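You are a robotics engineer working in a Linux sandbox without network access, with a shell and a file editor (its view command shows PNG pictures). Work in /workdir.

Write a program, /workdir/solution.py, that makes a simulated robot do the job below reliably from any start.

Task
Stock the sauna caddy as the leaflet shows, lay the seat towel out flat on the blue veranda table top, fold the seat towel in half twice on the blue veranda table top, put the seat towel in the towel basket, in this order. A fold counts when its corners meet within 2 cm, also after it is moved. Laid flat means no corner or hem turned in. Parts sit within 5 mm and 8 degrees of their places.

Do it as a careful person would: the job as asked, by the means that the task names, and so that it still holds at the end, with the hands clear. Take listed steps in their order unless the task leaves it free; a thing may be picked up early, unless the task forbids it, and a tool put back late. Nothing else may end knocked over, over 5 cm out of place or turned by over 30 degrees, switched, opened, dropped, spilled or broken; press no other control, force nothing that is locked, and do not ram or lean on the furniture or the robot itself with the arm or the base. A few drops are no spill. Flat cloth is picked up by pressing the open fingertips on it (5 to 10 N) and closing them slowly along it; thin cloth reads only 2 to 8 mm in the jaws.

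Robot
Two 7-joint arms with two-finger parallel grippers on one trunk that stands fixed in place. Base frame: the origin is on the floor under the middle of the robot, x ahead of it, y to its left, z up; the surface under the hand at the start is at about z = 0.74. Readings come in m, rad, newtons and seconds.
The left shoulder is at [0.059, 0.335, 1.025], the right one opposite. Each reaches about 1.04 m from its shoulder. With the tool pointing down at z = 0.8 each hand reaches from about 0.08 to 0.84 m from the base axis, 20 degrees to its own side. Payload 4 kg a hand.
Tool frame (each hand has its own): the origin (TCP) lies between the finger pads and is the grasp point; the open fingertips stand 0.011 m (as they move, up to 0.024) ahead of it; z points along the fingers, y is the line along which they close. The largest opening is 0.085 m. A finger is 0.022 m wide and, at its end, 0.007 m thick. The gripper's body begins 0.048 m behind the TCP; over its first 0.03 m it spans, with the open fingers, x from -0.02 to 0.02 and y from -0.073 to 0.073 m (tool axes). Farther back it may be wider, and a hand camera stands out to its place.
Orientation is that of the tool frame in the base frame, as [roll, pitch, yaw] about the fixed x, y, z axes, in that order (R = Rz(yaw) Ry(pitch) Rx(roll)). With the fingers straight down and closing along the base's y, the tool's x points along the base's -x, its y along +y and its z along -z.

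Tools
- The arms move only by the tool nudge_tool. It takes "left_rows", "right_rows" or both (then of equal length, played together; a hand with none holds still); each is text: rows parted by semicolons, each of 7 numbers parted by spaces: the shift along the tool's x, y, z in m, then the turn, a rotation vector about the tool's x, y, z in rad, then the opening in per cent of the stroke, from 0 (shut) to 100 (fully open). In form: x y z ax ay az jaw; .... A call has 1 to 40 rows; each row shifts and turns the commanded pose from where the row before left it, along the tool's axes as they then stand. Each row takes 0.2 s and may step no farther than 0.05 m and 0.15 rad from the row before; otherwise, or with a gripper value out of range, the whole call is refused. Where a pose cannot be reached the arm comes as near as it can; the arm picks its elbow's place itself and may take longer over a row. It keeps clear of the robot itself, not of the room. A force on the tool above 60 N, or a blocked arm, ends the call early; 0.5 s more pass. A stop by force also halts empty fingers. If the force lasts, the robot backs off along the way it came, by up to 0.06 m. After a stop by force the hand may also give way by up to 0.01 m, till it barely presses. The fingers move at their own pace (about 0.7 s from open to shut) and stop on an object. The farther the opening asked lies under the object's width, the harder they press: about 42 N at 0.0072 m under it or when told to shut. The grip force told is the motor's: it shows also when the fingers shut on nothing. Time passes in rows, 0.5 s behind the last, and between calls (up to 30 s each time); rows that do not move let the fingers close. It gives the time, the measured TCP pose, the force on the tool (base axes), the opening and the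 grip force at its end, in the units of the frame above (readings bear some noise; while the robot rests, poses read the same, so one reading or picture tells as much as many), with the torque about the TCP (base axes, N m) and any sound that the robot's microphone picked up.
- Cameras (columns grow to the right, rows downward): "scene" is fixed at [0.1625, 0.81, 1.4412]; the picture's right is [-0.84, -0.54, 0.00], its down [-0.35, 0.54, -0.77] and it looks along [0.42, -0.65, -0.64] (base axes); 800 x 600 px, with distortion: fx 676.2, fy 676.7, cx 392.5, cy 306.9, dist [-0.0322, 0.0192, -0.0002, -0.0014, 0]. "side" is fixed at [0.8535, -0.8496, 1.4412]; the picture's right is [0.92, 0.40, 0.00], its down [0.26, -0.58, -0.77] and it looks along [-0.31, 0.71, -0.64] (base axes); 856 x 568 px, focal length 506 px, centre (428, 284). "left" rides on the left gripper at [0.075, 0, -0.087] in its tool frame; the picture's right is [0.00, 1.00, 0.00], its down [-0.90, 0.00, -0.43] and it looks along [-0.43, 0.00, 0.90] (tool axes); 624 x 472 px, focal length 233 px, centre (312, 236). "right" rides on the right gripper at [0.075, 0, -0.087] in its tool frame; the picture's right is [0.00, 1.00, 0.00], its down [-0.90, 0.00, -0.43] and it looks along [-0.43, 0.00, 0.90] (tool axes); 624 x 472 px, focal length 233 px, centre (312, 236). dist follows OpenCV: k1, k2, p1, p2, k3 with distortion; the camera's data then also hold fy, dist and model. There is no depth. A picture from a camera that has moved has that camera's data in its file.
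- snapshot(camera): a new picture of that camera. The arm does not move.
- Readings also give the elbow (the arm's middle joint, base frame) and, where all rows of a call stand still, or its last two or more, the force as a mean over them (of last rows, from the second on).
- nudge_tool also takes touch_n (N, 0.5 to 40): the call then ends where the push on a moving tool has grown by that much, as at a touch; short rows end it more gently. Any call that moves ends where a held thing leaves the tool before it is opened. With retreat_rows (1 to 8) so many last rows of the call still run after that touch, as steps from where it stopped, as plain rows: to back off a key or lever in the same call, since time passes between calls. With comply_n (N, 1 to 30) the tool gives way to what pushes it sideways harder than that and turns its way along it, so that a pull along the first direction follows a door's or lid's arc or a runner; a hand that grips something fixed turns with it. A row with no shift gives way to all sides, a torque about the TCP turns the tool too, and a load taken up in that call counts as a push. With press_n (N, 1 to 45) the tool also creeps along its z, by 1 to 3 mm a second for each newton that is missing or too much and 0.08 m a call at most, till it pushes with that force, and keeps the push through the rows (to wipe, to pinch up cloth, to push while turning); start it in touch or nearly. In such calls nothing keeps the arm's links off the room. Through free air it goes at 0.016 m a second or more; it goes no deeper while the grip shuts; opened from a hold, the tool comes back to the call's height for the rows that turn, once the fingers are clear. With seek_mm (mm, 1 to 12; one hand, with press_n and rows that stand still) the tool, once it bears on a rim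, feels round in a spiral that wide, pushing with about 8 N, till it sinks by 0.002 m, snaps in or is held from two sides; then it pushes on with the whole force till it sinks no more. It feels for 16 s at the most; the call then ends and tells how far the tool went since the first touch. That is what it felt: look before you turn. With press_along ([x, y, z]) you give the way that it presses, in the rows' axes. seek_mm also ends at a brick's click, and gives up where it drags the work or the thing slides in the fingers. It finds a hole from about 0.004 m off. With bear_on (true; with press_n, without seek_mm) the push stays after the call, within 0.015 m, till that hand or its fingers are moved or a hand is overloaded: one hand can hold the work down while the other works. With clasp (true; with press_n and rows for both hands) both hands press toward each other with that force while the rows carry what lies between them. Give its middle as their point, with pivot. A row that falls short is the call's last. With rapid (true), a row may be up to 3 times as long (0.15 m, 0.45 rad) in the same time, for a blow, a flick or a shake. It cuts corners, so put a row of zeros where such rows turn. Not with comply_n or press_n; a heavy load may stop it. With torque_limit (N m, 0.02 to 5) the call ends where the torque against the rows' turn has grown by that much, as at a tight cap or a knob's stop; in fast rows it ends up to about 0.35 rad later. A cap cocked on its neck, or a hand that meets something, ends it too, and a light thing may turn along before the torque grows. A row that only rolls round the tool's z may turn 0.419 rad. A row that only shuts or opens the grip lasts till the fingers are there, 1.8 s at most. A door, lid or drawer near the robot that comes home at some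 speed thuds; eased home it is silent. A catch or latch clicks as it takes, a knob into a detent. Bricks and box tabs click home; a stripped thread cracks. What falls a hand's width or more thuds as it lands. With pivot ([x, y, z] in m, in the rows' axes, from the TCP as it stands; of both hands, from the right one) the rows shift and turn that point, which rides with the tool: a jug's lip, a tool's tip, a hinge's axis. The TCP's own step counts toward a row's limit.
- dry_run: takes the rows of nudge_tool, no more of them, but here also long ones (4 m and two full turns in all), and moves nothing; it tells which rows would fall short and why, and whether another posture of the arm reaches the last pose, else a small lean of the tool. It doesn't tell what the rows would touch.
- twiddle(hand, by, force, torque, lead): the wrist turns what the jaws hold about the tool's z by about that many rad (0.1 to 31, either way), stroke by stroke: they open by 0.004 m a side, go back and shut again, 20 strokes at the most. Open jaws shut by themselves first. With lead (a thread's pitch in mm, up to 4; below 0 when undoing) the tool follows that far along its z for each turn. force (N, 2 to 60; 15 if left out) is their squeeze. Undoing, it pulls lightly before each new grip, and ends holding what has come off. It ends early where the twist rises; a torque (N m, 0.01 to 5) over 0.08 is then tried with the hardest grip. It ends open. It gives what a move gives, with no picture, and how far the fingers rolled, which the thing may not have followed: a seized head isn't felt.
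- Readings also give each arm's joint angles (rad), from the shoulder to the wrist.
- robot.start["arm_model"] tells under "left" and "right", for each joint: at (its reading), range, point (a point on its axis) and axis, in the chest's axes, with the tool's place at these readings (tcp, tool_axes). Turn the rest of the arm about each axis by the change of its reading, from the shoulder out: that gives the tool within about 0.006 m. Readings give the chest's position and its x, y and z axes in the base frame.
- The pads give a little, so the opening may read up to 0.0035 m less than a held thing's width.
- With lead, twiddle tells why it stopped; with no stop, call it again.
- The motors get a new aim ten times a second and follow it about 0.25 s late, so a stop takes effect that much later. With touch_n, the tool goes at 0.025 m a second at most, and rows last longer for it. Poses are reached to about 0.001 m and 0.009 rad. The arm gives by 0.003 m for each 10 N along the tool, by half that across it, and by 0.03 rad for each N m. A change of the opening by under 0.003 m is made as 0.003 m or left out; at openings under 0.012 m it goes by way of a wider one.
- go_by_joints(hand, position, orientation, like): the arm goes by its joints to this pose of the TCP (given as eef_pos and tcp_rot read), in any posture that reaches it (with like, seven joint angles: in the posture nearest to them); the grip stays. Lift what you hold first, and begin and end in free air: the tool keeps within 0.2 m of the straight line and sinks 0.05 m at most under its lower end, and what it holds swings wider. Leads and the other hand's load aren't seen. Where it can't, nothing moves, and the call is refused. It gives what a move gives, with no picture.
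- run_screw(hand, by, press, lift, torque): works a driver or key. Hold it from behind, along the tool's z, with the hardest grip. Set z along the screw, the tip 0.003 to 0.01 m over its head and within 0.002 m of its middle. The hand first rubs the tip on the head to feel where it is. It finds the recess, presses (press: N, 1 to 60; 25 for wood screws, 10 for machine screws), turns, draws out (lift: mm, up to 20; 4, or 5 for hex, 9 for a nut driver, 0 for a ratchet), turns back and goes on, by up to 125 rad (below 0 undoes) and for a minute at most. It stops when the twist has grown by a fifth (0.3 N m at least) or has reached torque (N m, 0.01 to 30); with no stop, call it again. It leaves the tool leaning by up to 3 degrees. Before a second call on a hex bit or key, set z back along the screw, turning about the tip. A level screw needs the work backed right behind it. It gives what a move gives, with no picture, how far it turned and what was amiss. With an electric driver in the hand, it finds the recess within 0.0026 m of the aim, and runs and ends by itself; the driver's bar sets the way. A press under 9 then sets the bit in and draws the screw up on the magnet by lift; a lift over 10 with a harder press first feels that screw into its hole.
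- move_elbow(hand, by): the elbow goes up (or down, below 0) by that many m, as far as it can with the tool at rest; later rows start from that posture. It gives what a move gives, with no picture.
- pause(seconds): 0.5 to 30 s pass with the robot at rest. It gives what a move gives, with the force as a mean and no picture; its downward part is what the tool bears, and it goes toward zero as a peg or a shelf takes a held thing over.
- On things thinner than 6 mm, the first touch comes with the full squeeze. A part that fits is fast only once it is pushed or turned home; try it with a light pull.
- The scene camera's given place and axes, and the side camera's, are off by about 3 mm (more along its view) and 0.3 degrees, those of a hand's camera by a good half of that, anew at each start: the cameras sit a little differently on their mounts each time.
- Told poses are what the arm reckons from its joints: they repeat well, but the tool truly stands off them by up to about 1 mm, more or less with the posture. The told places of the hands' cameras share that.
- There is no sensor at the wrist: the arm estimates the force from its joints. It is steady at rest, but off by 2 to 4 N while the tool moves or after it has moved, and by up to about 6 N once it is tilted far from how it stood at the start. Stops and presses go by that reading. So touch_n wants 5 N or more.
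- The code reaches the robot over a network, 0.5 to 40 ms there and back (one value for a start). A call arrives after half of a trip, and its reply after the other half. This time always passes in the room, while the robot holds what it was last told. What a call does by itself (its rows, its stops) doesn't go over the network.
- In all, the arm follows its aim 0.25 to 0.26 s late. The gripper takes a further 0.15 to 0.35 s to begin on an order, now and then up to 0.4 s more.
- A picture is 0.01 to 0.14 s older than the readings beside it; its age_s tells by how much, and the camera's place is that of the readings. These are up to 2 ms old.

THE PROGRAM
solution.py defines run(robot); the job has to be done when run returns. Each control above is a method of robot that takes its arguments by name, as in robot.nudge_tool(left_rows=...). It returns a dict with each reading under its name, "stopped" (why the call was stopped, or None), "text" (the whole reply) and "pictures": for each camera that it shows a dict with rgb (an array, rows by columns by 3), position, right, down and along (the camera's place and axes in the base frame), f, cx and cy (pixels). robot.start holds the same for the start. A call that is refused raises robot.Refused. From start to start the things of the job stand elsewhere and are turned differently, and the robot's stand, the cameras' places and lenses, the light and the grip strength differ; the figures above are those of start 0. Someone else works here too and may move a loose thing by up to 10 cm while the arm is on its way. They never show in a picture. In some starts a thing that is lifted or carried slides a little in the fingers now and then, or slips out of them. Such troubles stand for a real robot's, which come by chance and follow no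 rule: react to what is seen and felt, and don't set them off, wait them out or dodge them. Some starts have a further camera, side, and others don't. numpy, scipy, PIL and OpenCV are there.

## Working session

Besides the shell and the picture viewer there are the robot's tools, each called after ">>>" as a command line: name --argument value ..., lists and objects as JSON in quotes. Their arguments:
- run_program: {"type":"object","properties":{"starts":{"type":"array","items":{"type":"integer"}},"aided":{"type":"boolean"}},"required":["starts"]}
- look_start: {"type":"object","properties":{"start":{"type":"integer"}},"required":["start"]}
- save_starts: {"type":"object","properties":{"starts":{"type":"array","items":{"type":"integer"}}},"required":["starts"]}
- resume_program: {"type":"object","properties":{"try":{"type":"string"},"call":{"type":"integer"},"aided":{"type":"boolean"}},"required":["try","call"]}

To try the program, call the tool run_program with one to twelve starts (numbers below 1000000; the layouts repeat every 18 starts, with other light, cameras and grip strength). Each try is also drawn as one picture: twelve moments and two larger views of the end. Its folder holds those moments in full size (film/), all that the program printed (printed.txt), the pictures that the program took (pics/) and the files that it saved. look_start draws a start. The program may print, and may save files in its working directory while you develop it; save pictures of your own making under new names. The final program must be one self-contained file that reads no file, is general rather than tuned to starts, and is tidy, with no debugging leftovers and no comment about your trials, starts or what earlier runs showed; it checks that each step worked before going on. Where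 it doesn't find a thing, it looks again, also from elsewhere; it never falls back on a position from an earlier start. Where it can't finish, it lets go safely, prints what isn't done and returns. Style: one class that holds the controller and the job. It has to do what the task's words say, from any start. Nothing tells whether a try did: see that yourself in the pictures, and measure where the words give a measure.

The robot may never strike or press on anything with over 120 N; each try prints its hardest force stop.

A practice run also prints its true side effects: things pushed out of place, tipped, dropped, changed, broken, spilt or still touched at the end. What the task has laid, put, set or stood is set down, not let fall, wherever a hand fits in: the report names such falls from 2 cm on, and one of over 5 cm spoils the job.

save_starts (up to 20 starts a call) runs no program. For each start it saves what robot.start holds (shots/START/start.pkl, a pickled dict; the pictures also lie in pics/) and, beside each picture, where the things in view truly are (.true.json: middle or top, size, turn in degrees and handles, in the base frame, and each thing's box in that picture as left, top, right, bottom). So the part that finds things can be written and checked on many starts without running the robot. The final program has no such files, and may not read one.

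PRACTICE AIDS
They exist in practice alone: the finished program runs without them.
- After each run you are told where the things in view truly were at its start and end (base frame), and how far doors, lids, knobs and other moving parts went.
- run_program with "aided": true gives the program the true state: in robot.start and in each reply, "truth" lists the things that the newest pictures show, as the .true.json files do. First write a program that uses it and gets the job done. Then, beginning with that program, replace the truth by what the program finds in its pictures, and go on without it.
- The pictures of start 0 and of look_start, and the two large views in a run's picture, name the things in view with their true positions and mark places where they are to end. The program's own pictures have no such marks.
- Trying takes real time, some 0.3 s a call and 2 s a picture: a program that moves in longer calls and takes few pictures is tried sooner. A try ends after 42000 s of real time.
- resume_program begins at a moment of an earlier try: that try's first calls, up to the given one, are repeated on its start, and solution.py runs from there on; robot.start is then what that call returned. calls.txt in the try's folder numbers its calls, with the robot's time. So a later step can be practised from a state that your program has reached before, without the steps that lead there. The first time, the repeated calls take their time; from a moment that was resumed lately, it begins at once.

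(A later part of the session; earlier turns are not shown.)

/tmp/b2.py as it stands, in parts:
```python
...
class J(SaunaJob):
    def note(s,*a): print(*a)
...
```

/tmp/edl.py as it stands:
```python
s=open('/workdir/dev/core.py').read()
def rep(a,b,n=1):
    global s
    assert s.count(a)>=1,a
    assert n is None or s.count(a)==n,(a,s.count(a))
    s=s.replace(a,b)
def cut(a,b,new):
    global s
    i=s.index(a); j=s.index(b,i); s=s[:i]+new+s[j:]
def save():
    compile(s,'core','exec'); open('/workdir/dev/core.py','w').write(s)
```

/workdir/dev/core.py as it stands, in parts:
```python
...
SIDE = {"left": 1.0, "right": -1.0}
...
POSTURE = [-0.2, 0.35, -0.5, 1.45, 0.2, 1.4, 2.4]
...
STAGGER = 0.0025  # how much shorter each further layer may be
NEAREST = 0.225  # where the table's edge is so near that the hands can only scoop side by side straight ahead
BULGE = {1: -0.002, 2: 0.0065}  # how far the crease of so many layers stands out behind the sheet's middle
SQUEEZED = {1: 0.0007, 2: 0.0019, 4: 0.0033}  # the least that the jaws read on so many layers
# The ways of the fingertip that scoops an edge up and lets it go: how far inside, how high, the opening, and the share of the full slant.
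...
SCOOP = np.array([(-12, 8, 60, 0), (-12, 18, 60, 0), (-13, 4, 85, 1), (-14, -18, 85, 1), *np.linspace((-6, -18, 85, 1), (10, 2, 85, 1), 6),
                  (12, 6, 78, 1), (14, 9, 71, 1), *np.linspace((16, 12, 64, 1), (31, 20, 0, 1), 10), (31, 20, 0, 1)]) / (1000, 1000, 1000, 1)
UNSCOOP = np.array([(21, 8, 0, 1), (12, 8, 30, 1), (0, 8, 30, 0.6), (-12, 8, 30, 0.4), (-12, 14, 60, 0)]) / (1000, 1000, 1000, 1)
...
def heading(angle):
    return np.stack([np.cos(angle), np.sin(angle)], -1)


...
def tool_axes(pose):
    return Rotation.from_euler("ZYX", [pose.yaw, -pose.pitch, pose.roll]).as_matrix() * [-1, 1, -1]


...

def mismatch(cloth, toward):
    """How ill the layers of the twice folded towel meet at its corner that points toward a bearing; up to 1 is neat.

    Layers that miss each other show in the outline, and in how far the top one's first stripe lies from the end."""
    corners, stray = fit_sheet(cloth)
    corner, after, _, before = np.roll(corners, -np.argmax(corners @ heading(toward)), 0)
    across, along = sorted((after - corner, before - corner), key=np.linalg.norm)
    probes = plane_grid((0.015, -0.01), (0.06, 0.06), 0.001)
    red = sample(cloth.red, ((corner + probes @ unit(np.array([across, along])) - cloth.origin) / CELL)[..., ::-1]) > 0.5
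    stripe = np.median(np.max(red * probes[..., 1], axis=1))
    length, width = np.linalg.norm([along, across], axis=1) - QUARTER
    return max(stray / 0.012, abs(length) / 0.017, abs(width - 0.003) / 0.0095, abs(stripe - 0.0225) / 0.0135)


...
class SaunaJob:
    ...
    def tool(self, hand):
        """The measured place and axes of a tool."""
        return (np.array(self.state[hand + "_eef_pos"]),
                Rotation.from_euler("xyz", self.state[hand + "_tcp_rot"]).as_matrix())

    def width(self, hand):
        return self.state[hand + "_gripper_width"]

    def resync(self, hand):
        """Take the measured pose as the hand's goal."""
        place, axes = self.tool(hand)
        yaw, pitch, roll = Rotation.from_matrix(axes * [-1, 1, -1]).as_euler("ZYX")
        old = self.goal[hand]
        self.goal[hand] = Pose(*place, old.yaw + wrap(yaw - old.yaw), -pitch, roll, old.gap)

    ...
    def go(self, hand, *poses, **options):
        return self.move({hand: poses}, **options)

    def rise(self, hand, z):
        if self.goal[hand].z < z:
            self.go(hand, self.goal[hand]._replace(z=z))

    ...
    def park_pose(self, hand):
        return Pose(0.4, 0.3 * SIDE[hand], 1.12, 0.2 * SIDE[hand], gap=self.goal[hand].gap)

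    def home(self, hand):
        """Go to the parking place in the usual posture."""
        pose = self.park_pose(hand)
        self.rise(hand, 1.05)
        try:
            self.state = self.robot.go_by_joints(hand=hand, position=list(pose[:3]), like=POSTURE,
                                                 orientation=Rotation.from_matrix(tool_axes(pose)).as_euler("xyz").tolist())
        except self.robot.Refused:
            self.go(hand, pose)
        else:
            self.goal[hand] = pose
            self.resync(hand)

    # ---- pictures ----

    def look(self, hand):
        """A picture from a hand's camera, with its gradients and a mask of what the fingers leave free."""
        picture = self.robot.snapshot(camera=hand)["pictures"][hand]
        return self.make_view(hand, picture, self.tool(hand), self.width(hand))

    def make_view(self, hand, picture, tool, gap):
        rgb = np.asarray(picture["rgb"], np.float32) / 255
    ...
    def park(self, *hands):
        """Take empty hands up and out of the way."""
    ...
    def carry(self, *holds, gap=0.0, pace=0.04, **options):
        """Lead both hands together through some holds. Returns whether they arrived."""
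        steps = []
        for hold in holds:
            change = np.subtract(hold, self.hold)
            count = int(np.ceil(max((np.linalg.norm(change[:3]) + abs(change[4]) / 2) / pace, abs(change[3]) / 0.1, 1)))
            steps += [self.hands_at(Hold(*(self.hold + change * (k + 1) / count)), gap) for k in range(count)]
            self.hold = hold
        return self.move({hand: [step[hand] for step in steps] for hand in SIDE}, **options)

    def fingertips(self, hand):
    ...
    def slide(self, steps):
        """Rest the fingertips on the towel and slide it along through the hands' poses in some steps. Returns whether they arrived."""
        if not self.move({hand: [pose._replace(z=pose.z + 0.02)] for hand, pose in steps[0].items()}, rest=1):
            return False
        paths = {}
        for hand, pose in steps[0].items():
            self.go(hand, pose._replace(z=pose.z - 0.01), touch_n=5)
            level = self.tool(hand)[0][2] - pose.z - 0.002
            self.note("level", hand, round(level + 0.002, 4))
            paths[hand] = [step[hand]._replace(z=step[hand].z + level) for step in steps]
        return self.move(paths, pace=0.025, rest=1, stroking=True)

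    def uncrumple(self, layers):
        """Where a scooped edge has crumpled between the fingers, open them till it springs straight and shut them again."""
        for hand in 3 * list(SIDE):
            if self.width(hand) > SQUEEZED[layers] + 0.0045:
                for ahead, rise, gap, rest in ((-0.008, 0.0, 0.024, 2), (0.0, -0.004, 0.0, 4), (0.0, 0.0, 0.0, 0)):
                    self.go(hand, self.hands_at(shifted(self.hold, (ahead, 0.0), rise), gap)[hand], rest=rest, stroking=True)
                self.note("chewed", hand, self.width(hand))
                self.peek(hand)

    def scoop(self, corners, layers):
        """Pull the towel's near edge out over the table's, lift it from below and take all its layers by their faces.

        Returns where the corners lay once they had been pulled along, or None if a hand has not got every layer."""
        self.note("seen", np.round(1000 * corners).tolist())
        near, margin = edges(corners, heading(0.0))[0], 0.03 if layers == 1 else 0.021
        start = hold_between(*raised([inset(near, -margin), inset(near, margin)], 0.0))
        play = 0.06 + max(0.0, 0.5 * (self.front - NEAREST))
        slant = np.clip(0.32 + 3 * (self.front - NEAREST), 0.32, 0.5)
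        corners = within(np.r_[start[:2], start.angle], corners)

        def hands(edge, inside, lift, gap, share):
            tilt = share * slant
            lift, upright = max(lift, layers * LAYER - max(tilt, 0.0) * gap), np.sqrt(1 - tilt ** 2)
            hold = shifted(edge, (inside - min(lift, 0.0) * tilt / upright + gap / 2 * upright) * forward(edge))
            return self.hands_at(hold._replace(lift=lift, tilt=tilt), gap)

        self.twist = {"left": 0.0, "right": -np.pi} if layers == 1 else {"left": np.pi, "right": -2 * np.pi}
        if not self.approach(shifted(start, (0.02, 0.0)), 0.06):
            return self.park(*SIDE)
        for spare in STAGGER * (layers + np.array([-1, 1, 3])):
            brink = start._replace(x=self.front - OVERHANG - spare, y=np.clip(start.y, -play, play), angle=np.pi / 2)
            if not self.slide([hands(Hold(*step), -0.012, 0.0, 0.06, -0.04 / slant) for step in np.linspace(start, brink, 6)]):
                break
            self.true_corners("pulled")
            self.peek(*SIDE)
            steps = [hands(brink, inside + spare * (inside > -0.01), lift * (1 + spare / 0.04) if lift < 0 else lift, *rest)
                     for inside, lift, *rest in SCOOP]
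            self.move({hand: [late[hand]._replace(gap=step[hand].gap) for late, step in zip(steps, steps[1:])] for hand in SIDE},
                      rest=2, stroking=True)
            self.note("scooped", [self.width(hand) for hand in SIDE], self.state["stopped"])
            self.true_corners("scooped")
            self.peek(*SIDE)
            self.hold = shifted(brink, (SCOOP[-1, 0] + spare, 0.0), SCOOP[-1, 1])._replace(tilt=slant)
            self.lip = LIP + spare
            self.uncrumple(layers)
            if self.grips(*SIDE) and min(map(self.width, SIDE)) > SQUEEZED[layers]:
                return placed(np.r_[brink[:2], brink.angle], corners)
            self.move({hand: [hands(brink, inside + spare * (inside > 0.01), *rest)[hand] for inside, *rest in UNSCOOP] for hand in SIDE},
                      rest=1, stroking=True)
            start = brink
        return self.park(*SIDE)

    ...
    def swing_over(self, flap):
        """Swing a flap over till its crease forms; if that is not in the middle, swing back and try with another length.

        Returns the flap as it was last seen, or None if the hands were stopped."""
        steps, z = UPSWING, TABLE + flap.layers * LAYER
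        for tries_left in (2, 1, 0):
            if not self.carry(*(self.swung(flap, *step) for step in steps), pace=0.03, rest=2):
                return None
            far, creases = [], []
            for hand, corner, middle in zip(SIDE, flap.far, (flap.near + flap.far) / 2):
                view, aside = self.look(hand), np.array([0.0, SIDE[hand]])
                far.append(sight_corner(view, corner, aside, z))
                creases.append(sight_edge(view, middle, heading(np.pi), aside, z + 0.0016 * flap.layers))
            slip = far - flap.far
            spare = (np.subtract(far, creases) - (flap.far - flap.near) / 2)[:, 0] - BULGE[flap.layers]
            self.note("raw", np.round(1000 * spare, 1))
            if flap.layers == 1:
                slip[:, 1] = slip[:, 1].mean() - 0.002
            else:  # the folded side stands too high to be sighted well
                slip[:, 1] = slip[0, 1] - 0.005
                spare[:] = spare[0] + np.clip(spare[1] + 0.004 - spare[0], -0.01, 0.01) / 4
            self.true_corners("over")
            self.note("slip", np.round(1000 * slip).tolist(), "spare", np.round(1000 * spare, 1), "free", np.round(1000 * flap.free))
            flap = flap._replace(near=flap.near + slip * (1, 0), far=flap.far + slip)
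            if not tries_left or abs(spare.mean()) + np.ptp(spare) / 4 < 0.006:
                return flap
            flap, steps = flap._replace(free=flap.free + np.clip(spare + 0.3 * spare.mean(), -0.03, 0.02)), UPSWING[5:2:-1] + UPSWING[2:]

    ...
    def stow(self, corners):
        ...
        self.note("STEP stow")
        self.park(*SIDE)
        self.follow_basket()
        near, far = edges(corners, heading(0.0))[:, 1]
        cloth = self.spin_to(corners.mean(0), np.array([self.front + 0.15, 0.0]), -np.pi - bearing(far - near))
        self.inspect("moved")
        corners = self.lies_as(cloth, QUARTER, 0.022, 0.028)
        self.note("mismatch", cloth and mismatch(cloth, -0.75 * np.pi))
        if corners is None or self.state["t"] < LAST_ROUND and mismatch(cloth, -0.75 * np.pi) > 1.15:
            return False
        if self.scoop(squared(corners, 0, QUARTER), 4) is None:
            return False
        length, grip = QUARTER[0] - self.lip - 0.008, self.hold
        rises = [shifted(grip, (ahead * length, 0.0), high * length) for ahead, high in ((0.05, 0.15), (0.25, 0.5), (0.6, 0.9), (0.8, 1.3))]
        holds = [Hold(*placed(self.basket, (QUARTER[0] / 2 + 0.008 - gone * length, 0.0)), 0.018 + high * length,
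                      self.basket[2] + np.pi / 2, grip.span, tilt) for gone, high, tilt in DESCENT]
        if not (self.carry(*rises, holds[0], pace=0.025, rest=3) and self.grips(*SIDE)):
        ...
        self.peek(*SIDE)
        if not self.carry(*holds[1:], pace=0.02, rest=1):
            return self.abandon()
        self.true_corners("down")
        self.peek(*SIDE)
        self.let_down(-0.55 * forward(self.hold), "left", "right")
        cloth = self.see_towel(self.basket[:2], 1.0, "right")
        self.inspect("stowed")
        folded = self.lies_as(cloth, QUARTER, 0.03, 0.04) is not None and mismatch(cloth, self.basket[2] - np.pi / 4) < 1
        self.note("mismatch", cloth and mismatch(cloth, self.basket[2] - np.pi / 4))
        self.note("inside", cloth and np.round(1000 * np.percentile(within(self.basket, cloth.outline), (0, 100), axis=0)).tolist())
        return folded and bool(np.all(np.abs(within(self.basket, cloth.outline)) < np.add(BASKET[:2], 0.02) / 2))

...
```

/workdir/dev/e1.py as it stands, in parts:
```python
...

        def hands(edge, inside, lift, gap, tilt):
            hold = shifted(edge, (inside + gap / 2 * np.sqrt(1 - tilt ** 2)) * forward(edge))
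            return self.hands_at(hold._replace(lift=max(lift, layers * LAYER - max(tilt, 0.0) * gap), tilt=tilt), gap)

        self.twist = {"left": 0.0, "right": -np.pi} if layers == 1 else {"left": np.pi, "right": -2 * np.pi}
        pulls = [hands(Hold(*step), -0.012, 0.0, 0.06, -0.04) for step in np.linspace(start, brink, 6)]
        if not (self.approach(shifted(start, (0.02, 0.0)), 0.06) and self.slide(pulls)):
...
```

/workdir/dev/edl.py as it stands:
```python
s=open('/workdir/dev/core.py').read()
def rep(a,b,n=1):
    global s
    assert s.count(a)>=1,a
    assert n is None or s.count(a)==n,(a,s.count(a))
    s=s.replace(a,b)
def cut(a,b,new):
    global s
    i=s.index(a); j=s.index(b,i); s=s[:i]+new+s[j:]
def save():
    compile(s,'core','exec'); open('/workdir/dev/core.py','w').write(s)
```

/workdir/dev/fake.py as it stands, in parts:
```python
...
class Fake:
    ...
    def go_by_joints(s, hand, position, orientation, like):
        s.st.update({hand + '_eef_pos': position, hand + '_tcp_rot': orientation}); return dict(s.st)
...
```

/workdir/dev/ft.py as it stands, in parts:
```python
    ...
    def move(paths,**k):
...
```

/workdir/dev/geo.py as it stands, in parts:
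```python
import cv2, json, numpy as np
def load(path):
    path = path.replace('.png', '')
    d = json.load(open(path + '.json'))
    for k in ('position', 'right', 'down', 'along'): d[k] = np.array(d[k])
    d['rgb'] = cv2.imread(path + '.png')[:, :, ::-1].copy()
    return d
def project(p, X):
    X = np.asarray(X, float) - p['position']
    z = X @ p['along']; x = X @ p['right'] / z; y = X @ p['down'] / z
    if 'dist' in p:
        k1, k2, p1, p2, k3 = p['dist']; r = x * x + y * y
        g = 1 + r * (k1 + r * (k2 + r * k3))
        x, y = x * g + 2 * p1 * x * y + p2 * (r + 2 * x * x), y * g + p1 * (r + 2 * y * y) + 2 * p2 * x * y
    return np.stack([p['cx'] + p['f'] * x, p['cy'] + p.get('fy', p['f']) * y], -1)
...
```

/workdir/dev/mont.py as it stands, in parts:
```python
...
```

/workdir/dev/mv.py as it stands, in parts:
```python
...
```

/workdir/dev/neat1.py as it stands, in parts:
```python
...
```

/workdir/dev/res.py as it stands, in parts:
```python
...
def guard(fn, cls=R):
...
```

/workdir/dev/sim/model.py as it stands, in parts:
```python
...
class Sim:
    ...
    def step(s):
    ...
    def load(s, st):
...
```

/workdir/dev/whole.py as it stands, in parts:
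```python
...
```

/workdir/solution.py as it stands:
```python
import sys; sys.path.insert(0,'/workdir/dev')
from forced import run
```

```bash
cd /workdir/dev; cat fake.py; python3 mv.py 4 400 150s92:58,60,62,64 150s118:83,85,87,89 150s122:54,56 150s109:60,62
```

```text
"""A stand-in robot that follows the rows exactly and shows a recorded picture: finds plain bugs before a real try."""
from rd import *
import types
class Fake:
    class Refused(Exception): pass
    def __init__(s):
        s.start = pickle.load(open('/workdir/shots/0/start.pkl', 'rb')); s.st = {k: v for k, v in s.start.items() if k not in ('pictures',)}
        s.st.update(stopped=None, text='')
    def nudge_tool(s, **kw):
        n = set()
        for h in SIDE:
            if h + '_rows' in kw:
                p = np.array(s.st[h + '_eef_pos'], float); R = Rotation.from_euler('xyz', s.st[h + '_tcp_rot'])
                rows = np.array([r.split() for r in kw[h + '_rows'].split(';')], float); n.add(len(rows)); assert len(rows) <= 40
                for r in rows:
                    assert np.linalg.norm(r[:3]) <= 0.05 * (1 + 2 * kw.get("rapid", 0)) and np.linalg.norm(r[3:6]) <= 0.15, r
                    p = p + R.apply(r[:3]); R = R * Rotation.from_rotvec(r[3:6])
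                s.st.update({h + '_eef_pos': list(p), h + '_tcp_rot': list(R.as_euler('xyz')), h + '_gripper_width': max(0.005, r[6] * 0.00085)})
        assert len(n) == 1
        return dict(s.st)
    def go_by_joints(s, hand, position, orientation, like):
        s.st.update({hand + '_eef_pos': position, hand + '_tcp_rot': orientation}); return dict(s.st)
    def pause(s, **kw): return dict(s.st)
    def snapshot(s, camera):
        return dict(s.st, pictures={camera: s.start['pictures'][camera]})
```

View /workdir/v/a.png

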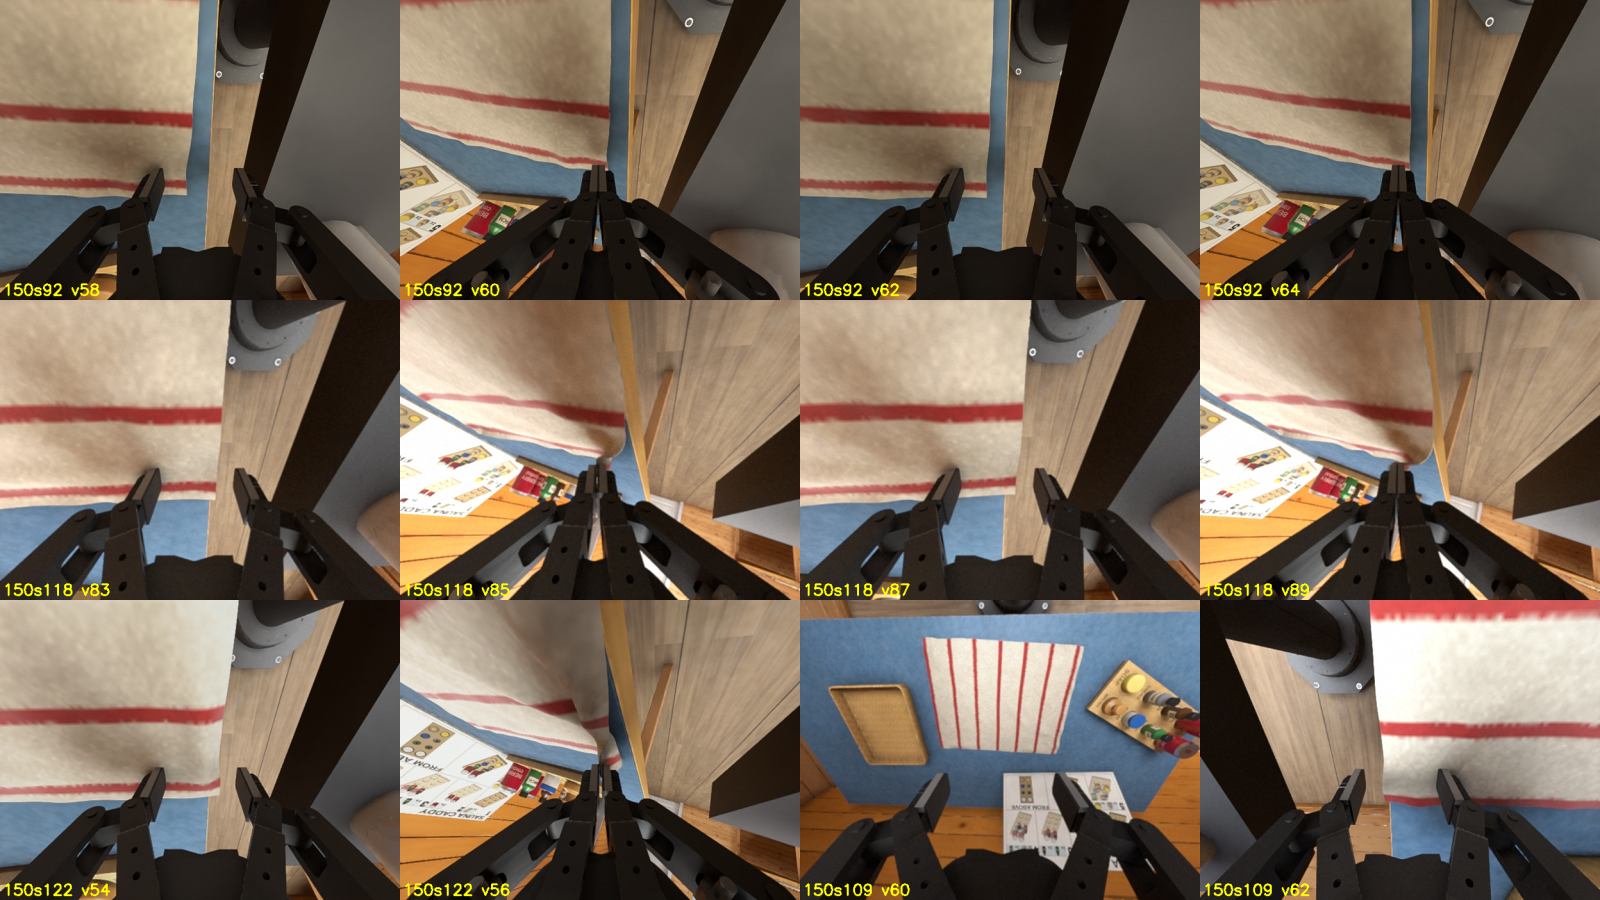

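```bash
cd /workdir; sed -n '/\[218 /,/\[242 /p' runs/150_start92/log.txt | cut -c1-170 | grep -E "level|pulled|STOP|!!"; sed -n '/\[356 /,/\[392 /p' runs/150_start118/log.txt | cut -c1-170 | grep -E "level|pulled|STOP|!!"; echo; grep -h "HOME" runs/150_*/log.txt | awk '{print $6,$7,$8,$9,$10,$11,$12,$13}' | awk '{gsub(/[][,]/,""); if ($7<0) print}' | head; sed -n '/\[272 /,/\[280 /p' runs/150_start92/log.txt | cut -c1-170; grep -nE "^ *(27[3-9]|28[0-2])\b" runs/150_start92/calls.txt | cut -c1-150
```

```text
[223 v57 t428 r779] level left 0.0053
[224 v57 t430 r782] level right -0.0008
[226 v57 t432 r789] C pulled [[243, 232, 0], [216, -199, 1], [547, -222, 4], [569, 204, 0]] 0.748
[235 v61 t444 r817] level left -0.0008
[236 v61 t446 r821] level right -0.0016
[238 v61 t448 r826] C pulled [[238, 231, 0], [215, -197, 1], [546, -222, 5], [569, 202, 0]] 0.748
[361 v82 t698 r1610] level left -0.0012
[362 v82 t700 r1615] level right -0.0005
[364 v82 t702 r1621] C pulled [[266, 302, 2], [271, -125, 0], [604, -122, 5], [594, 306, 0]] 0.755
[373 v86 t720 r1667] level left -0.0016
[374 v86 t722 r1672] level right -0.0007
[376 v86 t724 r1677] C pulled [[262, 296, 2], [267, -124, -1], [600, -123, 5], [587, 305, 0]] 0.755
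[385 v90 t739 r1705] level left -0.0012
[386 v90 t741 r1709] level right -0.0009
[388 v90 t742 r1713] C pulled [[260, 295, 5], [266, -126, -2], [599, -123, 5], [584, 305, 0]] 0.755

left -0.213 1.115 -1.883 1.251 -1.955 -2.046 3.06
left 0.052 1.075 -1.841 1.248 -2.08 -2.047 3.054
left -0.227 1.117 -1.887 1.253 -1.953 -2.047 3.063
left 0.054 1.079 -1.838 1.241 -2.084 -2.051 3.058
left -0.218 1.075 -1.82 1.265 -2.005 -2.047 3.067
left 0.042 1.084 -1.855 1.264 -2.079 -2.051 3.061
right 1.166 0.084 1.199 1.585 3.06 -1.525 -0.169
right 1.162 0.094 1.197 1.58 3.058 -1.531 -0.166
right 0.469 1.278 0.826 0.571 2.353 -1.422 -0.269
left -0.201 1.089 -1.81 1.22 -1.977 -2.049 3.06
[272 v72 t504 r940] hung True [0.0025, 0.0025]
[278 v72 t520 r978] HOME left [1.063, 0.08, 1.089, 1.576, 3.061, -1.527, -0.171]
[280 v72 t522 r979] HOME left [1.145, 0.094, 1.187, 1.58, 3.053, -1.531, -0.157]
273:273 506.1 s nudge_tool
274:274 511.3 s nudge_tool
275:275 512.6 s nudge_tool
276:276 513.9 s nudge_tool
277:277 516.6 s nudge_tool
278:278 519.9 s nudge_tool
279:279 520.7 s nudge_tool
280:280 521.6 s nudge_tool
281:281 522.3 s nudge_tool
282:282 524.6 s nudge_tool
```

```bash
cd /workdir; f(){ awk -v k="$2" -v m=$3 '$0~k{n++} n==m' runs/150_start$1/log.txt | grep -E "level|pulled|STOP|!!|scooped|chewed|C moved|seen|C over|C down|C quarter|C hung|C stowed|raw" | head -$4 | cut -c1-150 | sed -E 's/ t[0-9]+ r[0-9]+//; s/, /,/g'; echo; }; f 0 "STEP stow" 1 24; f 4 "STEP fold 2" 1 20; f 101 "STEP fold 2" 3 22; f 105 "STEP fold 2" 2 18; for d in runs/150_* runs/141_*; do echo -n "${d#runs/}: "; grep "HOME" $d/log.txt | tr -d '[],' | awk '{if ($12<0) printf "%s:%s ", $1, substr($6,1,1)}'; echo; done
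```

```text
[358 v90] level right -0.0005
[363 v91] C moved [[427,-82,7],[422,-85,0],[423,-87,2],[418,-77,3]] 0.759
[363 v91] seen [[420.0,-85.0],[635.0,-85.0],[635.0,80.0],[420.0,80.0]]
[368 v91] level left -0.007
[369 v91] level right -0.0052
[371 v91] C pulled [[361,-82,10],[356,-85,-3],[357,-87,-1],[352,-77,0]] 0.759
[374 v93] scooped [0.0031,0.0043] None
[375 v93] C scooped [[380,-75,38],[379,-82,33],[379,-83,34],[378,-72,41]] 0.782
[380 v95] level left -0.0062
[381 v95] level right -0.0056
[383 v95] C pulled [[396,-77,10],[352,-84,-3],[354,-86,-2],[349,-73,11]] 0.772
[386 v97] scooped [0.0028,0.0031] None
[387 v97] C scooped [[433,-70,7],[374,-77,44],[375,-81,45],[408,-76,15]] 0.786
[392 v99] level left -0.0037
[393 v99] level right -0.0059
[395 v99] C pulled [[439,-72,8],[353,-85,-26],[353,-90,-20],[395,-79,2]] 0.757
[398 v101] scooped [0.0087,0.0071] None
[399 v101] C scooped [[432,-72,9],[391,-85,0],[375,-86,21],[392,-82,16]] 0.781
[404 v103] chewed left 0.0084
[408 v104] chewed left 0.0081
[412 v105] chewed left 0.0065
[415 v106] C hung [[723,-481,192],[700,-497,219],[699,-497,249],[710,-496,234]] 1.009
[419 v108] C down [[579,-489,15],[539,-497,5],[524,-505,26],[540,-502,16]] 0.786
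[434 v113] C stowed [[575,-488,15],[535,-496,5],[486,-504,12],[544,-499,16]] 0.774

[313 v74] seen [[292.0,-82.0],[722.0,-80.0],[721.0,85.0],[291.0,83.0]]
[318 v74] level left -0.003
[319 v74] level right -0.0028
[321 v74] C pulled [[256,79,6],[690,84,2],[688,81,0],[254,77,5]] 0.748
[324 v76] scooped [0.0015,0.0024] None
[325 v76] C scooped [[290,76,19],[687,84,2],[685,82,0],[285,71,28]] 0.769
[330 v78] level left -0.0024
[331 v78] level right -0.0031
[333 v78] C pulled [[247,79,-3],[680,80,2],[678,78,0],[245,75,-5]] 0.748
[336 v80] scooped [0.0036,0.0075] None
[337 v80] C scooped [[275,64,51],[678,80,2],[676,77,0],[290,79,20]] 0.792
[342 v82] chewed right 0.0036
[346 v85] raw [-15. -21.]
[347 v85] C over [[597,73,129],[676,79,2],[674,76,0],[596,81,92]] 0.87
[350 v87] raw [-0.  -3.5]
[351 v87] C over [[578,67,118],[675,79,2],[673,77,0],[577,76,82]] 0.859
[353 v87] C down [[639,69,49],[675,79,2],[673,76,0],[625,75,15]] 0.79
[368 v92] C quarter [[673,72,28],[676,81,2],[674,78,0],[630,71,40]] 0.781
[374 v93] level right -0.0001
[379 v94] C moved [[318,-74,23],[320,-83,2],[323,-81,0],[361,-70,41]] 0.782

[934 v217] seen [[292.0,-146.0],[722.0,-146.0],[722.0,19.0],[292.0,19.0]]
[939 v217] level left -0.0025
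[940 v217] level right -0.0036
[942 v217] C pulled [[261,14,4],[680,7,3],[691,18,5],[264,16,-5]] 0.757
[945 v219] scooped [0.0012,0.0024] None
[946 v219] C scooped [[293,11,21],[679,7,3],[689,18,5],[289,15,27]] 0.779
[951 v221] level left -0.0023
[952 v221] level right -0.0037
[954 v221] C pulled [[256,13,-1],[670,12,3],[681,23,5],[252,14,-12]] 0.757
[957 v223] scooped [0.0016,0.0016] None
[958 v223] C scooped [[312,13,23],[670,12,3],[680,23,5],[287,13,31]] 0.772
[963 v225] level left -0.0025
[964 v225] level right -0.0036
[966 v225] C pulled [[253,16,-7],[667,12,3],[678,23,5],[257,17,-16]] 0.757
[969 v227] scooped [0.0028,0.0056] None
[970 v227] C scooped [[276,19,51],[665,11,3],[676,22,5],[288,20,27]] 0.792
[975 v231] raw [-3.  -3.5]
[976 v231] C over [[592,22,125],[665,11,3],[676,22,5],[591,21,99]] 0.869
[978 v231] C down [[651,24,41],[666,12,1],[677,23,0],[643,22,19]] 0.791
  [990] !! left hand out of reach,approached as far as the arm can: row 25 (row 25: joint 6,7 at its end (1 is at the shoulder); short by 0.007 m an
  [991] !! left hand out of reach,approached as far as the arm can: row 1 (row 1: joint 6,7 at its end (1 is at the shoulder); short by 0.006 m and 
[997 v236] C quarter [[676,31,22],[665,13,1],[676,24,0],[654,26,29]] 0.77

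[667 v143] seen [[383.0,-115.0],[799.0,-226.0],[841.0,-66.0],[426.0,44.0]]
[672 v143] level left -0.0028
[673 v143] level right -0.0032
[675 v143] C pulled [[357,44,5],[788,-17,6],[790,-20,5],[363,46,0]] 0.757
[678 v145] scooped [0.0024,0.0065] None
[679 v145] C scooped [[381,48,42],[787,-16,6],[789,-19,5],[385,48,33]] 0.785
[684 v147] chewed right 0.0
[688 v148] level left -0.0028
[689 v148] level right -0.0032
[691 v148] C pulled [[356,52,3],[786,-16,6],[788,-19,5],[362,52,0]] 0.75
[694 v150] scooped [0.0029,0.0055] None
[695 v150] C scooped [[379,51,42],[783,-15,6],[784,-18,5],[382,48,36]] 0.785
[700 v154] raw [-34.5 -13. ]
[701 v154] C over [[700,59,115],[783,-15,6],[784,-18,5],[699,54,110]] 0.861
[704 v156] raw [ 6.  -3.5]
[705 v156] C over [[652,35,102],[783,-15,6],[784,-18,5],[651,30,97]] 0.848
[707 v156] C down [[725,12,32],[784,-16,7],[786,-19,6],[723,8,27]] 0.785
[724 v161] C quarter [[782,-3,9],[785,-15,2],[786,-18,1],[758,4,11]] 0.76

150_start0: 
150_start101: 369:l 419:l 638:l 688:l 990:l 1044:l 
150_start105: 647:r 652:r 662:r 
150_start109: 
150_start114: 
150_start118: 
150_start121: 566:l 620:l 
150_start122: 
150_start4: 
150_start92: 278:l 280:l 285:l 349:l 951:r 
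150_start93: 
150_start99: 
141_start101: 
141_start105: 
141_start106: 
141_start107: 
141_start90: 
141_start92: 
141_start93: 
141_start95: 
141_start98: 
141_start99: 
```

```bash
cd /workdir/dev; cat > lips.py <<'EOF'
"""overhang before and lip after each first scoop"""
import sys, glob, re, json, numpy as np
for kind in ('fold 1', 'fold 2', 'stow'):
  for a in sys.argv[1:]:
    out = []
    for d in sorted(glob.glob(f'/workdir/runs/{a}_*')):
        log = open(d + '/log.txt').read(); m = re.findall(r'front ([\d.]+)', log)
        if not m: continue
        f = 1000 * float(m[-1])
        for part in log.split('STEP ' + kind)[1:]:
            part = part.split('STEP')[0]
            p, s, w = re.search(r'C pulled (\[.*\])', part), re.search(r'C scooped (\[.*\])', part), re.search(r'\] scooped (\[.*\])', part)
            if not s: continue
            p, s = np.array(json.loads(p[1])), np.array(json.loads(s[1])); k = p[:, 0] < f + 60
            o = np.argsort(-p[k, 1] if kind == 'fold 1' else -p[k, 2])
            out.append((f, f'{d.split("start")[1]}:' + '/'.join(f'{f - x:.0f},{z}>{t - 20}' for (x, _, z), t in zip(p[k][o], s[k][o][:, 2])) + ' ' + ','.join(f'{1000 * x:.1f}' for x in json.loads(w[1]))))
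    print(kind, a)
    for f0 in (225, 275, 325, 375): print('  ', f0, ' | '.join(t for f, t in out if abs(f - f0) < 10))
EOF
python3 lips.py 141 150
```

```text
fold 1 141
   225 106:11,-4>22/13,0>17 1.9,1.9 | 92:11,0>20/6,0>9 1.4,2.2
   275 107:11,-2>23/10,6>15 1.9,1.5 | 107:13,-1>25/12,1>12 12.2,1.9 | 93:10,-4>21/12,0>12 1.9,1.9 | 93:9,-3>20/13,0>22 1.9,1.9 | 98:10,4>22/10,3>18 2.0,2.0
   325 95:14,1>22/8,16>19 1.6,1.9
   375 105:12,0>18/12,8>20 1.7,1.9 | 90:13,0>16/8,4>20 1.5,2.1
fold 1 150
   225 114:12,6>22/6,13>17 2.0,2.0 | 114:11,2>6/9,7>20 1.6,2.0 | 114:3,11>-2/10,5>13 2.0,2.0 | 92:-17,0>-20/10,1>17 0.0,2.2 | 92:11,0>-20/9,0>-20 85.3,85.3 | 92:9,1>19/13,0>16 1.4,2.2 | 92:11,-2>14/11,-2>5 1.4,11.5
   275 101:11,0>16/14,-1>15 1.6,1.6 | 101:8,4>17/2,18>-1 1.6,2.0 | 101:8,11>20/0,18>-4 1.6,1.6 | 118:14,0>25/11,-2>6 1.6,1.6 | 118:11,2>14/6,0>13 0.7,1.6 | 118:15,8>5/3,0>14 0.0,1.6 | 121:10,0>14/8,10>17 1.7,1.7 | 121:11,-2>26/10,3>-20 2.0,0.0 | 122:13,0>11/13,-5>14 1.6,2.0 | 122:12,5>18/8,-1>15 1.6,2.0 | 122:5,0>14/12,0>12 0.0,1.6 | 122:11,-1>23/12,4>25 1.6,2.0 | 4:14,-3>17/16,-5>24 1.5,1.5 | 4:6,15>-16/12,2>23 1.2,2.7 | 93:10,0>21/10,8>10 1.6,1.9 | 93:13,0>20/11,2>6 1.9,1.6 | 93:11,18>8/12,10>11 0.0,1.9
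   325 109:9,0>15/8,0>19 1.5,1.5 | 109:12,-1>10/11,1>17 1.5,2.1 | 109:11,0>11/9,-2>19 1.5,1.5 | 99:11,0>19/11,4>15 1.6,1.6 | 99:15,1>23/12,-2>17 1.6,1.6
   375 0:13,-1>13/12,2>21 1.5,1.9 | 0:13,-2>15/11,-3>18 1.5,1.5 | 105:10,-1>20/9,15>18 1.9,1.7 | 105:16,0>11/19,1>23 1.7,1.9
fold 2 141
   225 106:16,10>22/17,-2>15 2.4,5.3 | 92:14,4>14/17,-1>12 2.9,2.9
   275 107:13,8>18/16,-1>17 2.3,2.3 | 93:15,14>7/16,4>17 2.4,2.4 | 93:15,11>15/16,0>16 2.9,3.2 | 98:14,13>22/10,11>17 2.9,11.6
   325 95:20,-2>24/18,-4>19 2.4,2.4
   375 105:20,2>30/17,1>20 3.6,10.8 | 90:19,3>17/14,0>12 2.5,2.5
fold 2 150
   225 114:16,-4>19/16,-4>21 2.4,2.7 | 114:12,5>12/11,4>24 2.7,2.4 | 114:1,2>5/15,1>17 2.7,2.7 | 92:14,2>26/15,0>16 2.9,2.5 | 92:12,19>2/9,0>8 2.2,2.5
   275 101:16,3>11/17,0>11 2.4,2.4 | 101:11,1>14/15,-2>15 2.4,2.4 | 101:16,4>1/13,-5>7 1.2,2.4 | 121:17,10>18/15,0>16 2.3,2.3 | 4:18,6>-1/20,5>8 1.5,2.4
   325 109:15,2>8/16,0>8 2.4,2.4 | 109:10,2>19/11,-2>14 2.4,2.4 | 109:15,12>15/8,12>10 2.4,2.7 | 99:16,4>10/21,0>13 2.4,2.4 | 99:16,6>13/16,0>14 2.4,2.4
   375 0:17,2>17/12,0>11 2.5,2.5 | 0:18,10>21/16,3>14 2.8,2.5 | 105:17,11>14/17,0>15 2.4,2.4 | 105:19,5>22/13,0>13 2.4,6.5
stow 141
   225 106:16,10>24/14,0>14/17,-1>15/24,-3>26 6.7,4.1 | 92:20,8>32/22,7>22/25,7>32/18,2>18 5.0,5.0
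   275 107:21,4>25/22,3>19/15,2>13/26,1>24 4.2,4.6 | 93:16,12>-20/11,0>17/17,-7>16/19,-7>17 3.6,3.2 | 93:17,6>16/16,-1>9/19,-2>13/19,-6>7 4.0,10.3 | 98:8,8>18/15,8>17/20,-1>16/22,-3>17 4.3,4.3
   325 95:19,14>35/13,10>31/15,1>28/19,-9>4 4.0,4.8
   375 105:3,30>46/3,28>36/20,0>25/21,-9>-1 6.7,5.5 | 90:16,10>26/26,6>17/9,6>12/16,0>13 4.0,7.2
stow 150
   225 114:17,8>32/21,2>32/14,-9>29/14,-11>26 4.4,5.6 | 114:12,7>23/24,5>28/13,4>15/16,-3>13 4.0,4.4 | 114:16,8>27/8,7>16/15,4>15/14,-6>15 4.4,5.6 | 92:16,5>29/24,3>32/18,1>22/15,0>19 5.8,4.3 | 92:8,24>33/13,12>20/15,7>26/19,1>18 4.3,4.0
   275 101:16,7>21/17,5>20/19,3>19/22,-1>18 4.0,4.0 | 101:14,18>20/15,15>21/5,1>8/18,0>15 4.0,5.2 | 101:-8,26>5/15,23>28/4,1>3/15,0>15 8.0,4.4 | 121:17,9>24/20,1>22/19,0>21/17,-1>16 9.9,4.1
   325 109:21,9>26/23,8>25/16,5>14/19,5>19 3.9,3.9 | 109:14,16>11/25,7>25/15,3>15/10,0>9 3.9,4.5 | 109:12,9>24/10,7>13/16,1>14/26,-6>13 3.9,4.8 | 99:27,8>34/25,5>29/17,4>19/12,3>13 4.0,4.0 | 99:21,15>29/26,6>27/20,4>20/19,-1>15 4.0,4.8
   375 0:12,10>18/21,0>21/16,-1>14/17,-3>13 3.1,4.3 | 0:8,8>16/8,4>7/18,4>20/11,-3>7 4.0,4.0 | 105:20,11>21/19,1>15/23,-1>21/21,-4>14 4.1,4.1
```

```bash
cd /workdir; for d in runs/150_* runs/141_*; do awk -v d=${d#runs/} '/STEP|LAY/{s=$6} / level /{n[s]++; if ($NF>0.0015) printf "%s %s %s %s; ", d, s, $6, $NF}' $d/log.txt; done; echo; cat runs/150_*/log.txt runs/141_*/log.txt | awk '/STEP|LAY/{s=$6} / level /{n[s]++} END{for(k in n) print k, n[k]}'; cat runs/150_*/log.txt | awk '/ touch /{h[int($NF*1000+100)-100]++} END{for(k=-8;k<30;k++) if (h[k]) printf "%d:%d ", k, h[k]}'; echo; cd dev; python3 neat1.py 150; python3 - <<'EOF'
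from rd import *
rows = pickle.load(open('nt.pkl', 'rb'))
print([(name[4:], sp, round(float(mismatch(cloth, -0.75 * np.pi)), 2)) for tag, sp, name, v, cloth, true, eye in sorted(rows, key=lambda r: r[1]) if tag == 'stowed'])
EOF
```

```text
150_start109 smooth left 0.0017; 150_start114 smooth right 0.0017; 150_start114 smooth right 0.0021; 150_start114 smooth right 0.0017; 150_start92 fold left 0.0053; 150_start92 smooth left 0.0023; 150_start92 smooth left 0.0018; 150_start92 smooth left 0.0017; 150_start92 smooth left 0.0017; 150_start92 smooth left 0.0017; 150_start92 smooth left 0.0016; 150_start99 smooth right 0.0017; 150_start99 smooth left 0.0016; 141_start90 fold right 0.0045; 141_start92 smooth left 0.0018; 
stow 88
smooth 103
turn 56
fold 174
-2:6 -1:141 0:169 1:36 2:54 3:37 4:12 5:4 6:3 7:2 8:9 9:3 10:1 12:1 
[('109', 5, 0.35), ('99', 10, 0.32), ('105', 12, 0.32), ('114', 12, 0.43), ('0', 14, 0.99), ('99', 14, 1.15), ('101', 15, 0.53), ('92', 15, 1.07), ('109', 16, 0.64), ('121', 17, 0.56), ('114', 20, 0.93), ('101', 21, 0.49), ('114', 24, 0.85), ('109', 25, 0.85), ('101', 31, 0.52), ('0', 90, 1.89)]
```

```bash
cd /workdir/dev && cat > e_.py <<'EOF'
from edl import *
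rep('''mismatch(cloth, self.basket[2] - np.pi / 4) < 1
        self.note("mismatch", cloth and mismatch(cloth, self.basket[2] - np.pi / 4))''', '''mismatch(cloth) < 1
        self.note("mismatch", cloth and mismatch(cloth))''')
rep('''mismatch(cloth, -0.75 * np.pi))''', '''mismatch(cloth))''')
rep('''mismatch(cloth, -0.75 * np.pi) > 1.15''', '''mismatch(cloth) > 1''')
rep('''def mismatch(cloth, toward):
    """How ill the layers of the twice folded towel meet at its corner that points toward a bearing; up to 1 is neat.''',
    '''def mismatch(cloth):
    """How ill the layers of the twice folded towel meet at its near right corner; up to 1 is neat.''')
rep('''-np.argmax(corners @ heading(toward))''', '''-np.argmin(corners.sum(1))''')
rep('''max(stray / 0.012, abs(length) / 0.017, abs(width - 0.003) / 0.0095, abs(stripe - 0.0225) / 0.0135)''',
    '''max(stray / 0.0165, abs(length) / 0.02, abs(width - 0.003) / 0.0115, abs(stripe - 0.0225) / 0.016)''')
rep('''4: 0.0033}''', '''4: 0.003}''')
rep('''if self.width(hand) > SQUEEZED[layers] + 0.0045:''', '''if 0.005 < self.width(hand) - SQUEEZED[layers] < 0.02:''')
rep('''        slant = np.clip(0.32 + 3 * (self.front - NEAREST), 0.32, 0.5)\n''', '')
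rep('''        def hands(edge, inside, lift, gap, share):
            tilt = share * slant
''', '''        def hands(edge, inside, lift, gap, tilt):
''')
rep('''        for spare in STAGGER * (layers + np.array([-1, 1, 3])):
''', '''        for extra in (0.0, 0.002, 0.006):
            spare = STAGGER * (layers - 1) + extra
            slant = 0.39 if layers > 1 and not extra and self.front > NEAREST + 0.025 else 0.32
''')
rep('''-0.012, 0.0, 0.06, -0.04 / slant)''', '''-0.012, 0.0, 0.06, -0.04)''')
rep('''if lift < 0 else lift, *rest)
                     for inside, lift, *rest in SCOOP]''', '''if lift < 0 else lift, gap, share * slant)
                     for inside, lift, gap, share in SCOOP]''')
rep('''            self.move({hand: [hands(brink, inside + spare * (inside > 0.01), *rest)[hand] for inside, *rest in UNSCOOP] for hand in SIDE},
                      rest=1, stroking=True)
''', '''            steps = [hands(brink, inside + spare * (inside > 0.01), lift, gap, share * slant) for inside, lift, gap, share in UNSCOOP]
            self.move({hand: [step[hand] for step in steps] for hand in SIDE}, rest=1, stroking=True)
''')
rep('''            self.go(hand, pose._replace(z=pose.z - 0.01), touch_n=5)
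            level = self.tool(hand)[0][2] - pose.z - 0.002
''', '''            for _ in range(2):  # the force's reading may tell of a touch in the air
                self.go(hand, pose._replace(z=pose.z - 0.01), touch_n=5)
                level = self.tool(hand)[0][2] - pose.z - 0.002
                if level < 0:
                    break
''')
rep('''        return self.move({hand: [step[hand] for step in steps] for hand in SIDE}, **options)
''', '''        if self.move({hand: [step[hand] for step in steps] for hand in SIDE}, **options):
            return True
        astray = max(np.linalg.norm(self.tool(hand)[0] - pose[:3]) for hand, pose in steps[-1].items())
        return not self.state["stopped"] and astray < 0.06 and self.move({hand: [pose] for hand, pose in steps[-1].items()}, **options)
''')
cut('''    def home(self, hand):''', '''    # ---- pictures ----''', '''    def untwist(self, hand, pose):
        """Go to a pose in the usual posture. Returns whether the robot could."""
        try:
            self.state = self.robot.go_by_joints(hand=hand, position=list(pose[:3]), like=POSTURE,
                                                 orientation=Rotation.from_matrix(tool_axes(pose)).as_euler("xyz").tolist())
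        except self.robot.Refused as refusal:
            self.note("REFUSED", refusal)
            return False
        self.goal[hand] = pose
        self.resync(hand)
        return True

    def home(self, hand):
        """Go to the parking place in the usual posture; a wrist that has flipped over may have to be stretched out for that."""
        pose = self.park_pose(hand)
        self.rise(hand, 1.05)
        if not self.untwist(hand, pose):
            stretched = pose._replace(x=0.64, z=1.3, pitch=1.15)
            self.go(hand, pose, stretched)
            self.untwist(hand, stretched)
            self.go(hand, pose)
            self.untwist(hand, pose)

''')
save()
EOF
python3 e_.py; cat > flip.py <<'EOF'
"""practise turning a flipped wrist back"""
from whole import *
def main(j):
    for hand, likes in (('left', ([1.15, 0.09, 1.18, 1.58, 3.06, -1.53, -0.17],)), ('right', ([1.16, 0.09, 1.2, 1.58, 3.06, -1.53, -0.17], [0.469, 1.278, 0.826, 0.571, 2.353, -1.422, -0.269]))):
        for like in likes:
            j.home(hand); pose = j.park_pose(hand); st = pose._replace(x=0.64, z=1.3, pitch=1.15)
            j.go(hand, st); j.note('stretched', j.state[hand + '_joint angles'])
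            for p in (st, pose._replace(x=0.55, z=1.2, pitch=0.6), pose):
                try:
                    j.state = j.robot.go_by_joints(hand=hand, position=list(p[:3]), like=like, orientation=Rotation.from_matrix(tool_axes(p)).as_euler('xyz').tolist())
                    j.goal[hand] = p
                except j.robot.Refused as e: j.note('no', e)
            j.note('flipped', j.state[hand + '_joint angles'])
            j.park(hand); j.note('after', j.state[hand + '_joint angles'], j.tool(hand)[0])
run = guard(main, W)
EOF
timeout 300 python3 ft.py 113_start58 150_start118 2>&1 | tail -3; printf "import sys; sys.path.insert(0,'/workdir/dev')\nfrom flip import run\n" > ../solution.py
cd ..; for s in 0 101 105 109 114 121 92 99; do awk '/STEP turn/{n++} n==1' runs/150_start$s/log.txt | grep -E "C half|raw|lean|C down|C quarter" | sed -n '1,/C quarter/p' | cut -d']' -f2- | sed -E 's/, /,/g; s/lean ([0-9.]+).*/lean \1/' | tr '\n' ' '; echo; done
```

```text
113_start58 L4 0.274 y 0.0 [1.0, 1.0] [ 111  217    1 -626   47] [  26  155   13 -511   32] [  23  173   12 -638    5]
150_start118 L0 0.277 y 0.0 [1.0, 1.0] [  95  203   -9 -626   25] [  26  153   12 -507   13] [  26  173   12 -513    5]
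 C half [[388,22,0],[812,17,2],[812,18,3],[382,15,3]] 0.754  raw [-3. -4.]  lean 1.0  C down [[762,17,21],[788,18,0],[788,19,2],[763,11,29]] 0.781  C quarter [[783,19,7],[788,22,0],[788,23,2],[792,13,3]] 0.76 
 C half [[290,14,0],[716,15,9],[718,15,0],[289,7,0]] 0.758  raw [-2. -4.]  lean 0.0  C down [[668,3,23],[687,10,9],[692,8,1],[667,-8,24]] 0.778  C quarter [[685,5,11],[687,12,6],[691,10,0],[683,-3,9]] 0.759 
 C half [[388,-45,0],[819,-43,1],[817,-44,9],[389,-47,11]] 0.754  raw [-4.5 -4. ]  lean 0.75  C down [[762,-50,30],[791,-46,0],[788,-47,8],[763,-55,28]] 0.781  C quarter [[789,-49,7],[791,-45,0],[789,-45,6],[793,-52,5]] 0.757 
 C half [[336,33,0],[762,34,9],[767,32,10],[338,31,2]] 0.751  raw [ 14.  -25.5]  raw [-0. -2.]  lean 1.0  C down [[732,26,19],[739,32,5],[743,28,5],[733,24,19]] 0.775  C quarter [[744,30,9],[739,33,5],[742,29,5],[745,29,8]] 0.757 
 C half [[665,79,0],[235,71,0],[234,78,1],[664,79,2]] 0.757  raw [ 0.5 -4. ]  lean 1.0  C down [[639,63,0],[619,43,37],[622,58,34],[639,63,2]] 0.78  C quarter [[640,65,0],[638,50,10],[641,60,7],[639,66,2]] 0.758 
 C half [[716,15,2],[290,18,0],[287,11,7],[718,11,3]] 0.751  raw [-3.5  2. ]  lean 1.0  C down [[691,22,0],[671,20,29],[672,14,32],[694,19,2]] 0.781  C quarter [[694,28,0],[694,20,14],[697,16,3],[696,25,1]] 0.756 
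 C half [[671,46,1],[237,44,2],[236,48,0],[668,42,0]] 0.751  raw [-3. -7.]  lean 0.5  C down [[647,48,2],[625,35,42],[622,41,33],[644,44,0]] 0.783  C quarter [[646,49,1],[653,37,4],[645,39,5],[643,46,0]] 0.755 
 C half [[331,82,1],[764,78,4],[769,75,5],[337,79,4]] 0.751  raw [12.5 12. ]  raw [-1. -2.]  lean 1.0  C down [[734,80,27],[736,83,4],[741,80,5],[734,75,23]] 0.773  C quarter [[749,83,9],[736,83,4],[741,81,6],[748,78,7]] 0.759 
```

```bash
cd /workdir/dev && cat > e_.py <<'EOF'
from edl import *
rep('''            if flap.layers == 1:
                slip[:, 1] = slip[:, 1].mean() - 0.002
            else:  # the folded side stands too high to be sighted well
                slip[:, 1] = slip[0, 1] - 0.005
                spare[:] = spare[0] + np.clip(spare[1] + 0.004 - spare[0], -0.01, 0.01) / 4
''', '''            if flap.layers > 1:  # the folded side stands too high to be sighted well
                slip[1, 1] = slip[0, 1]
                spare[:] = spare[0] + np.clip(spare[1] + 0.004 - spare[0], -0.01, 0.01) / 4
            slip[:, 1] = slip[:, 1].mean() - 0.0015
''')
save()
EOF
python3 e_.py
```

```text
(no output)
```

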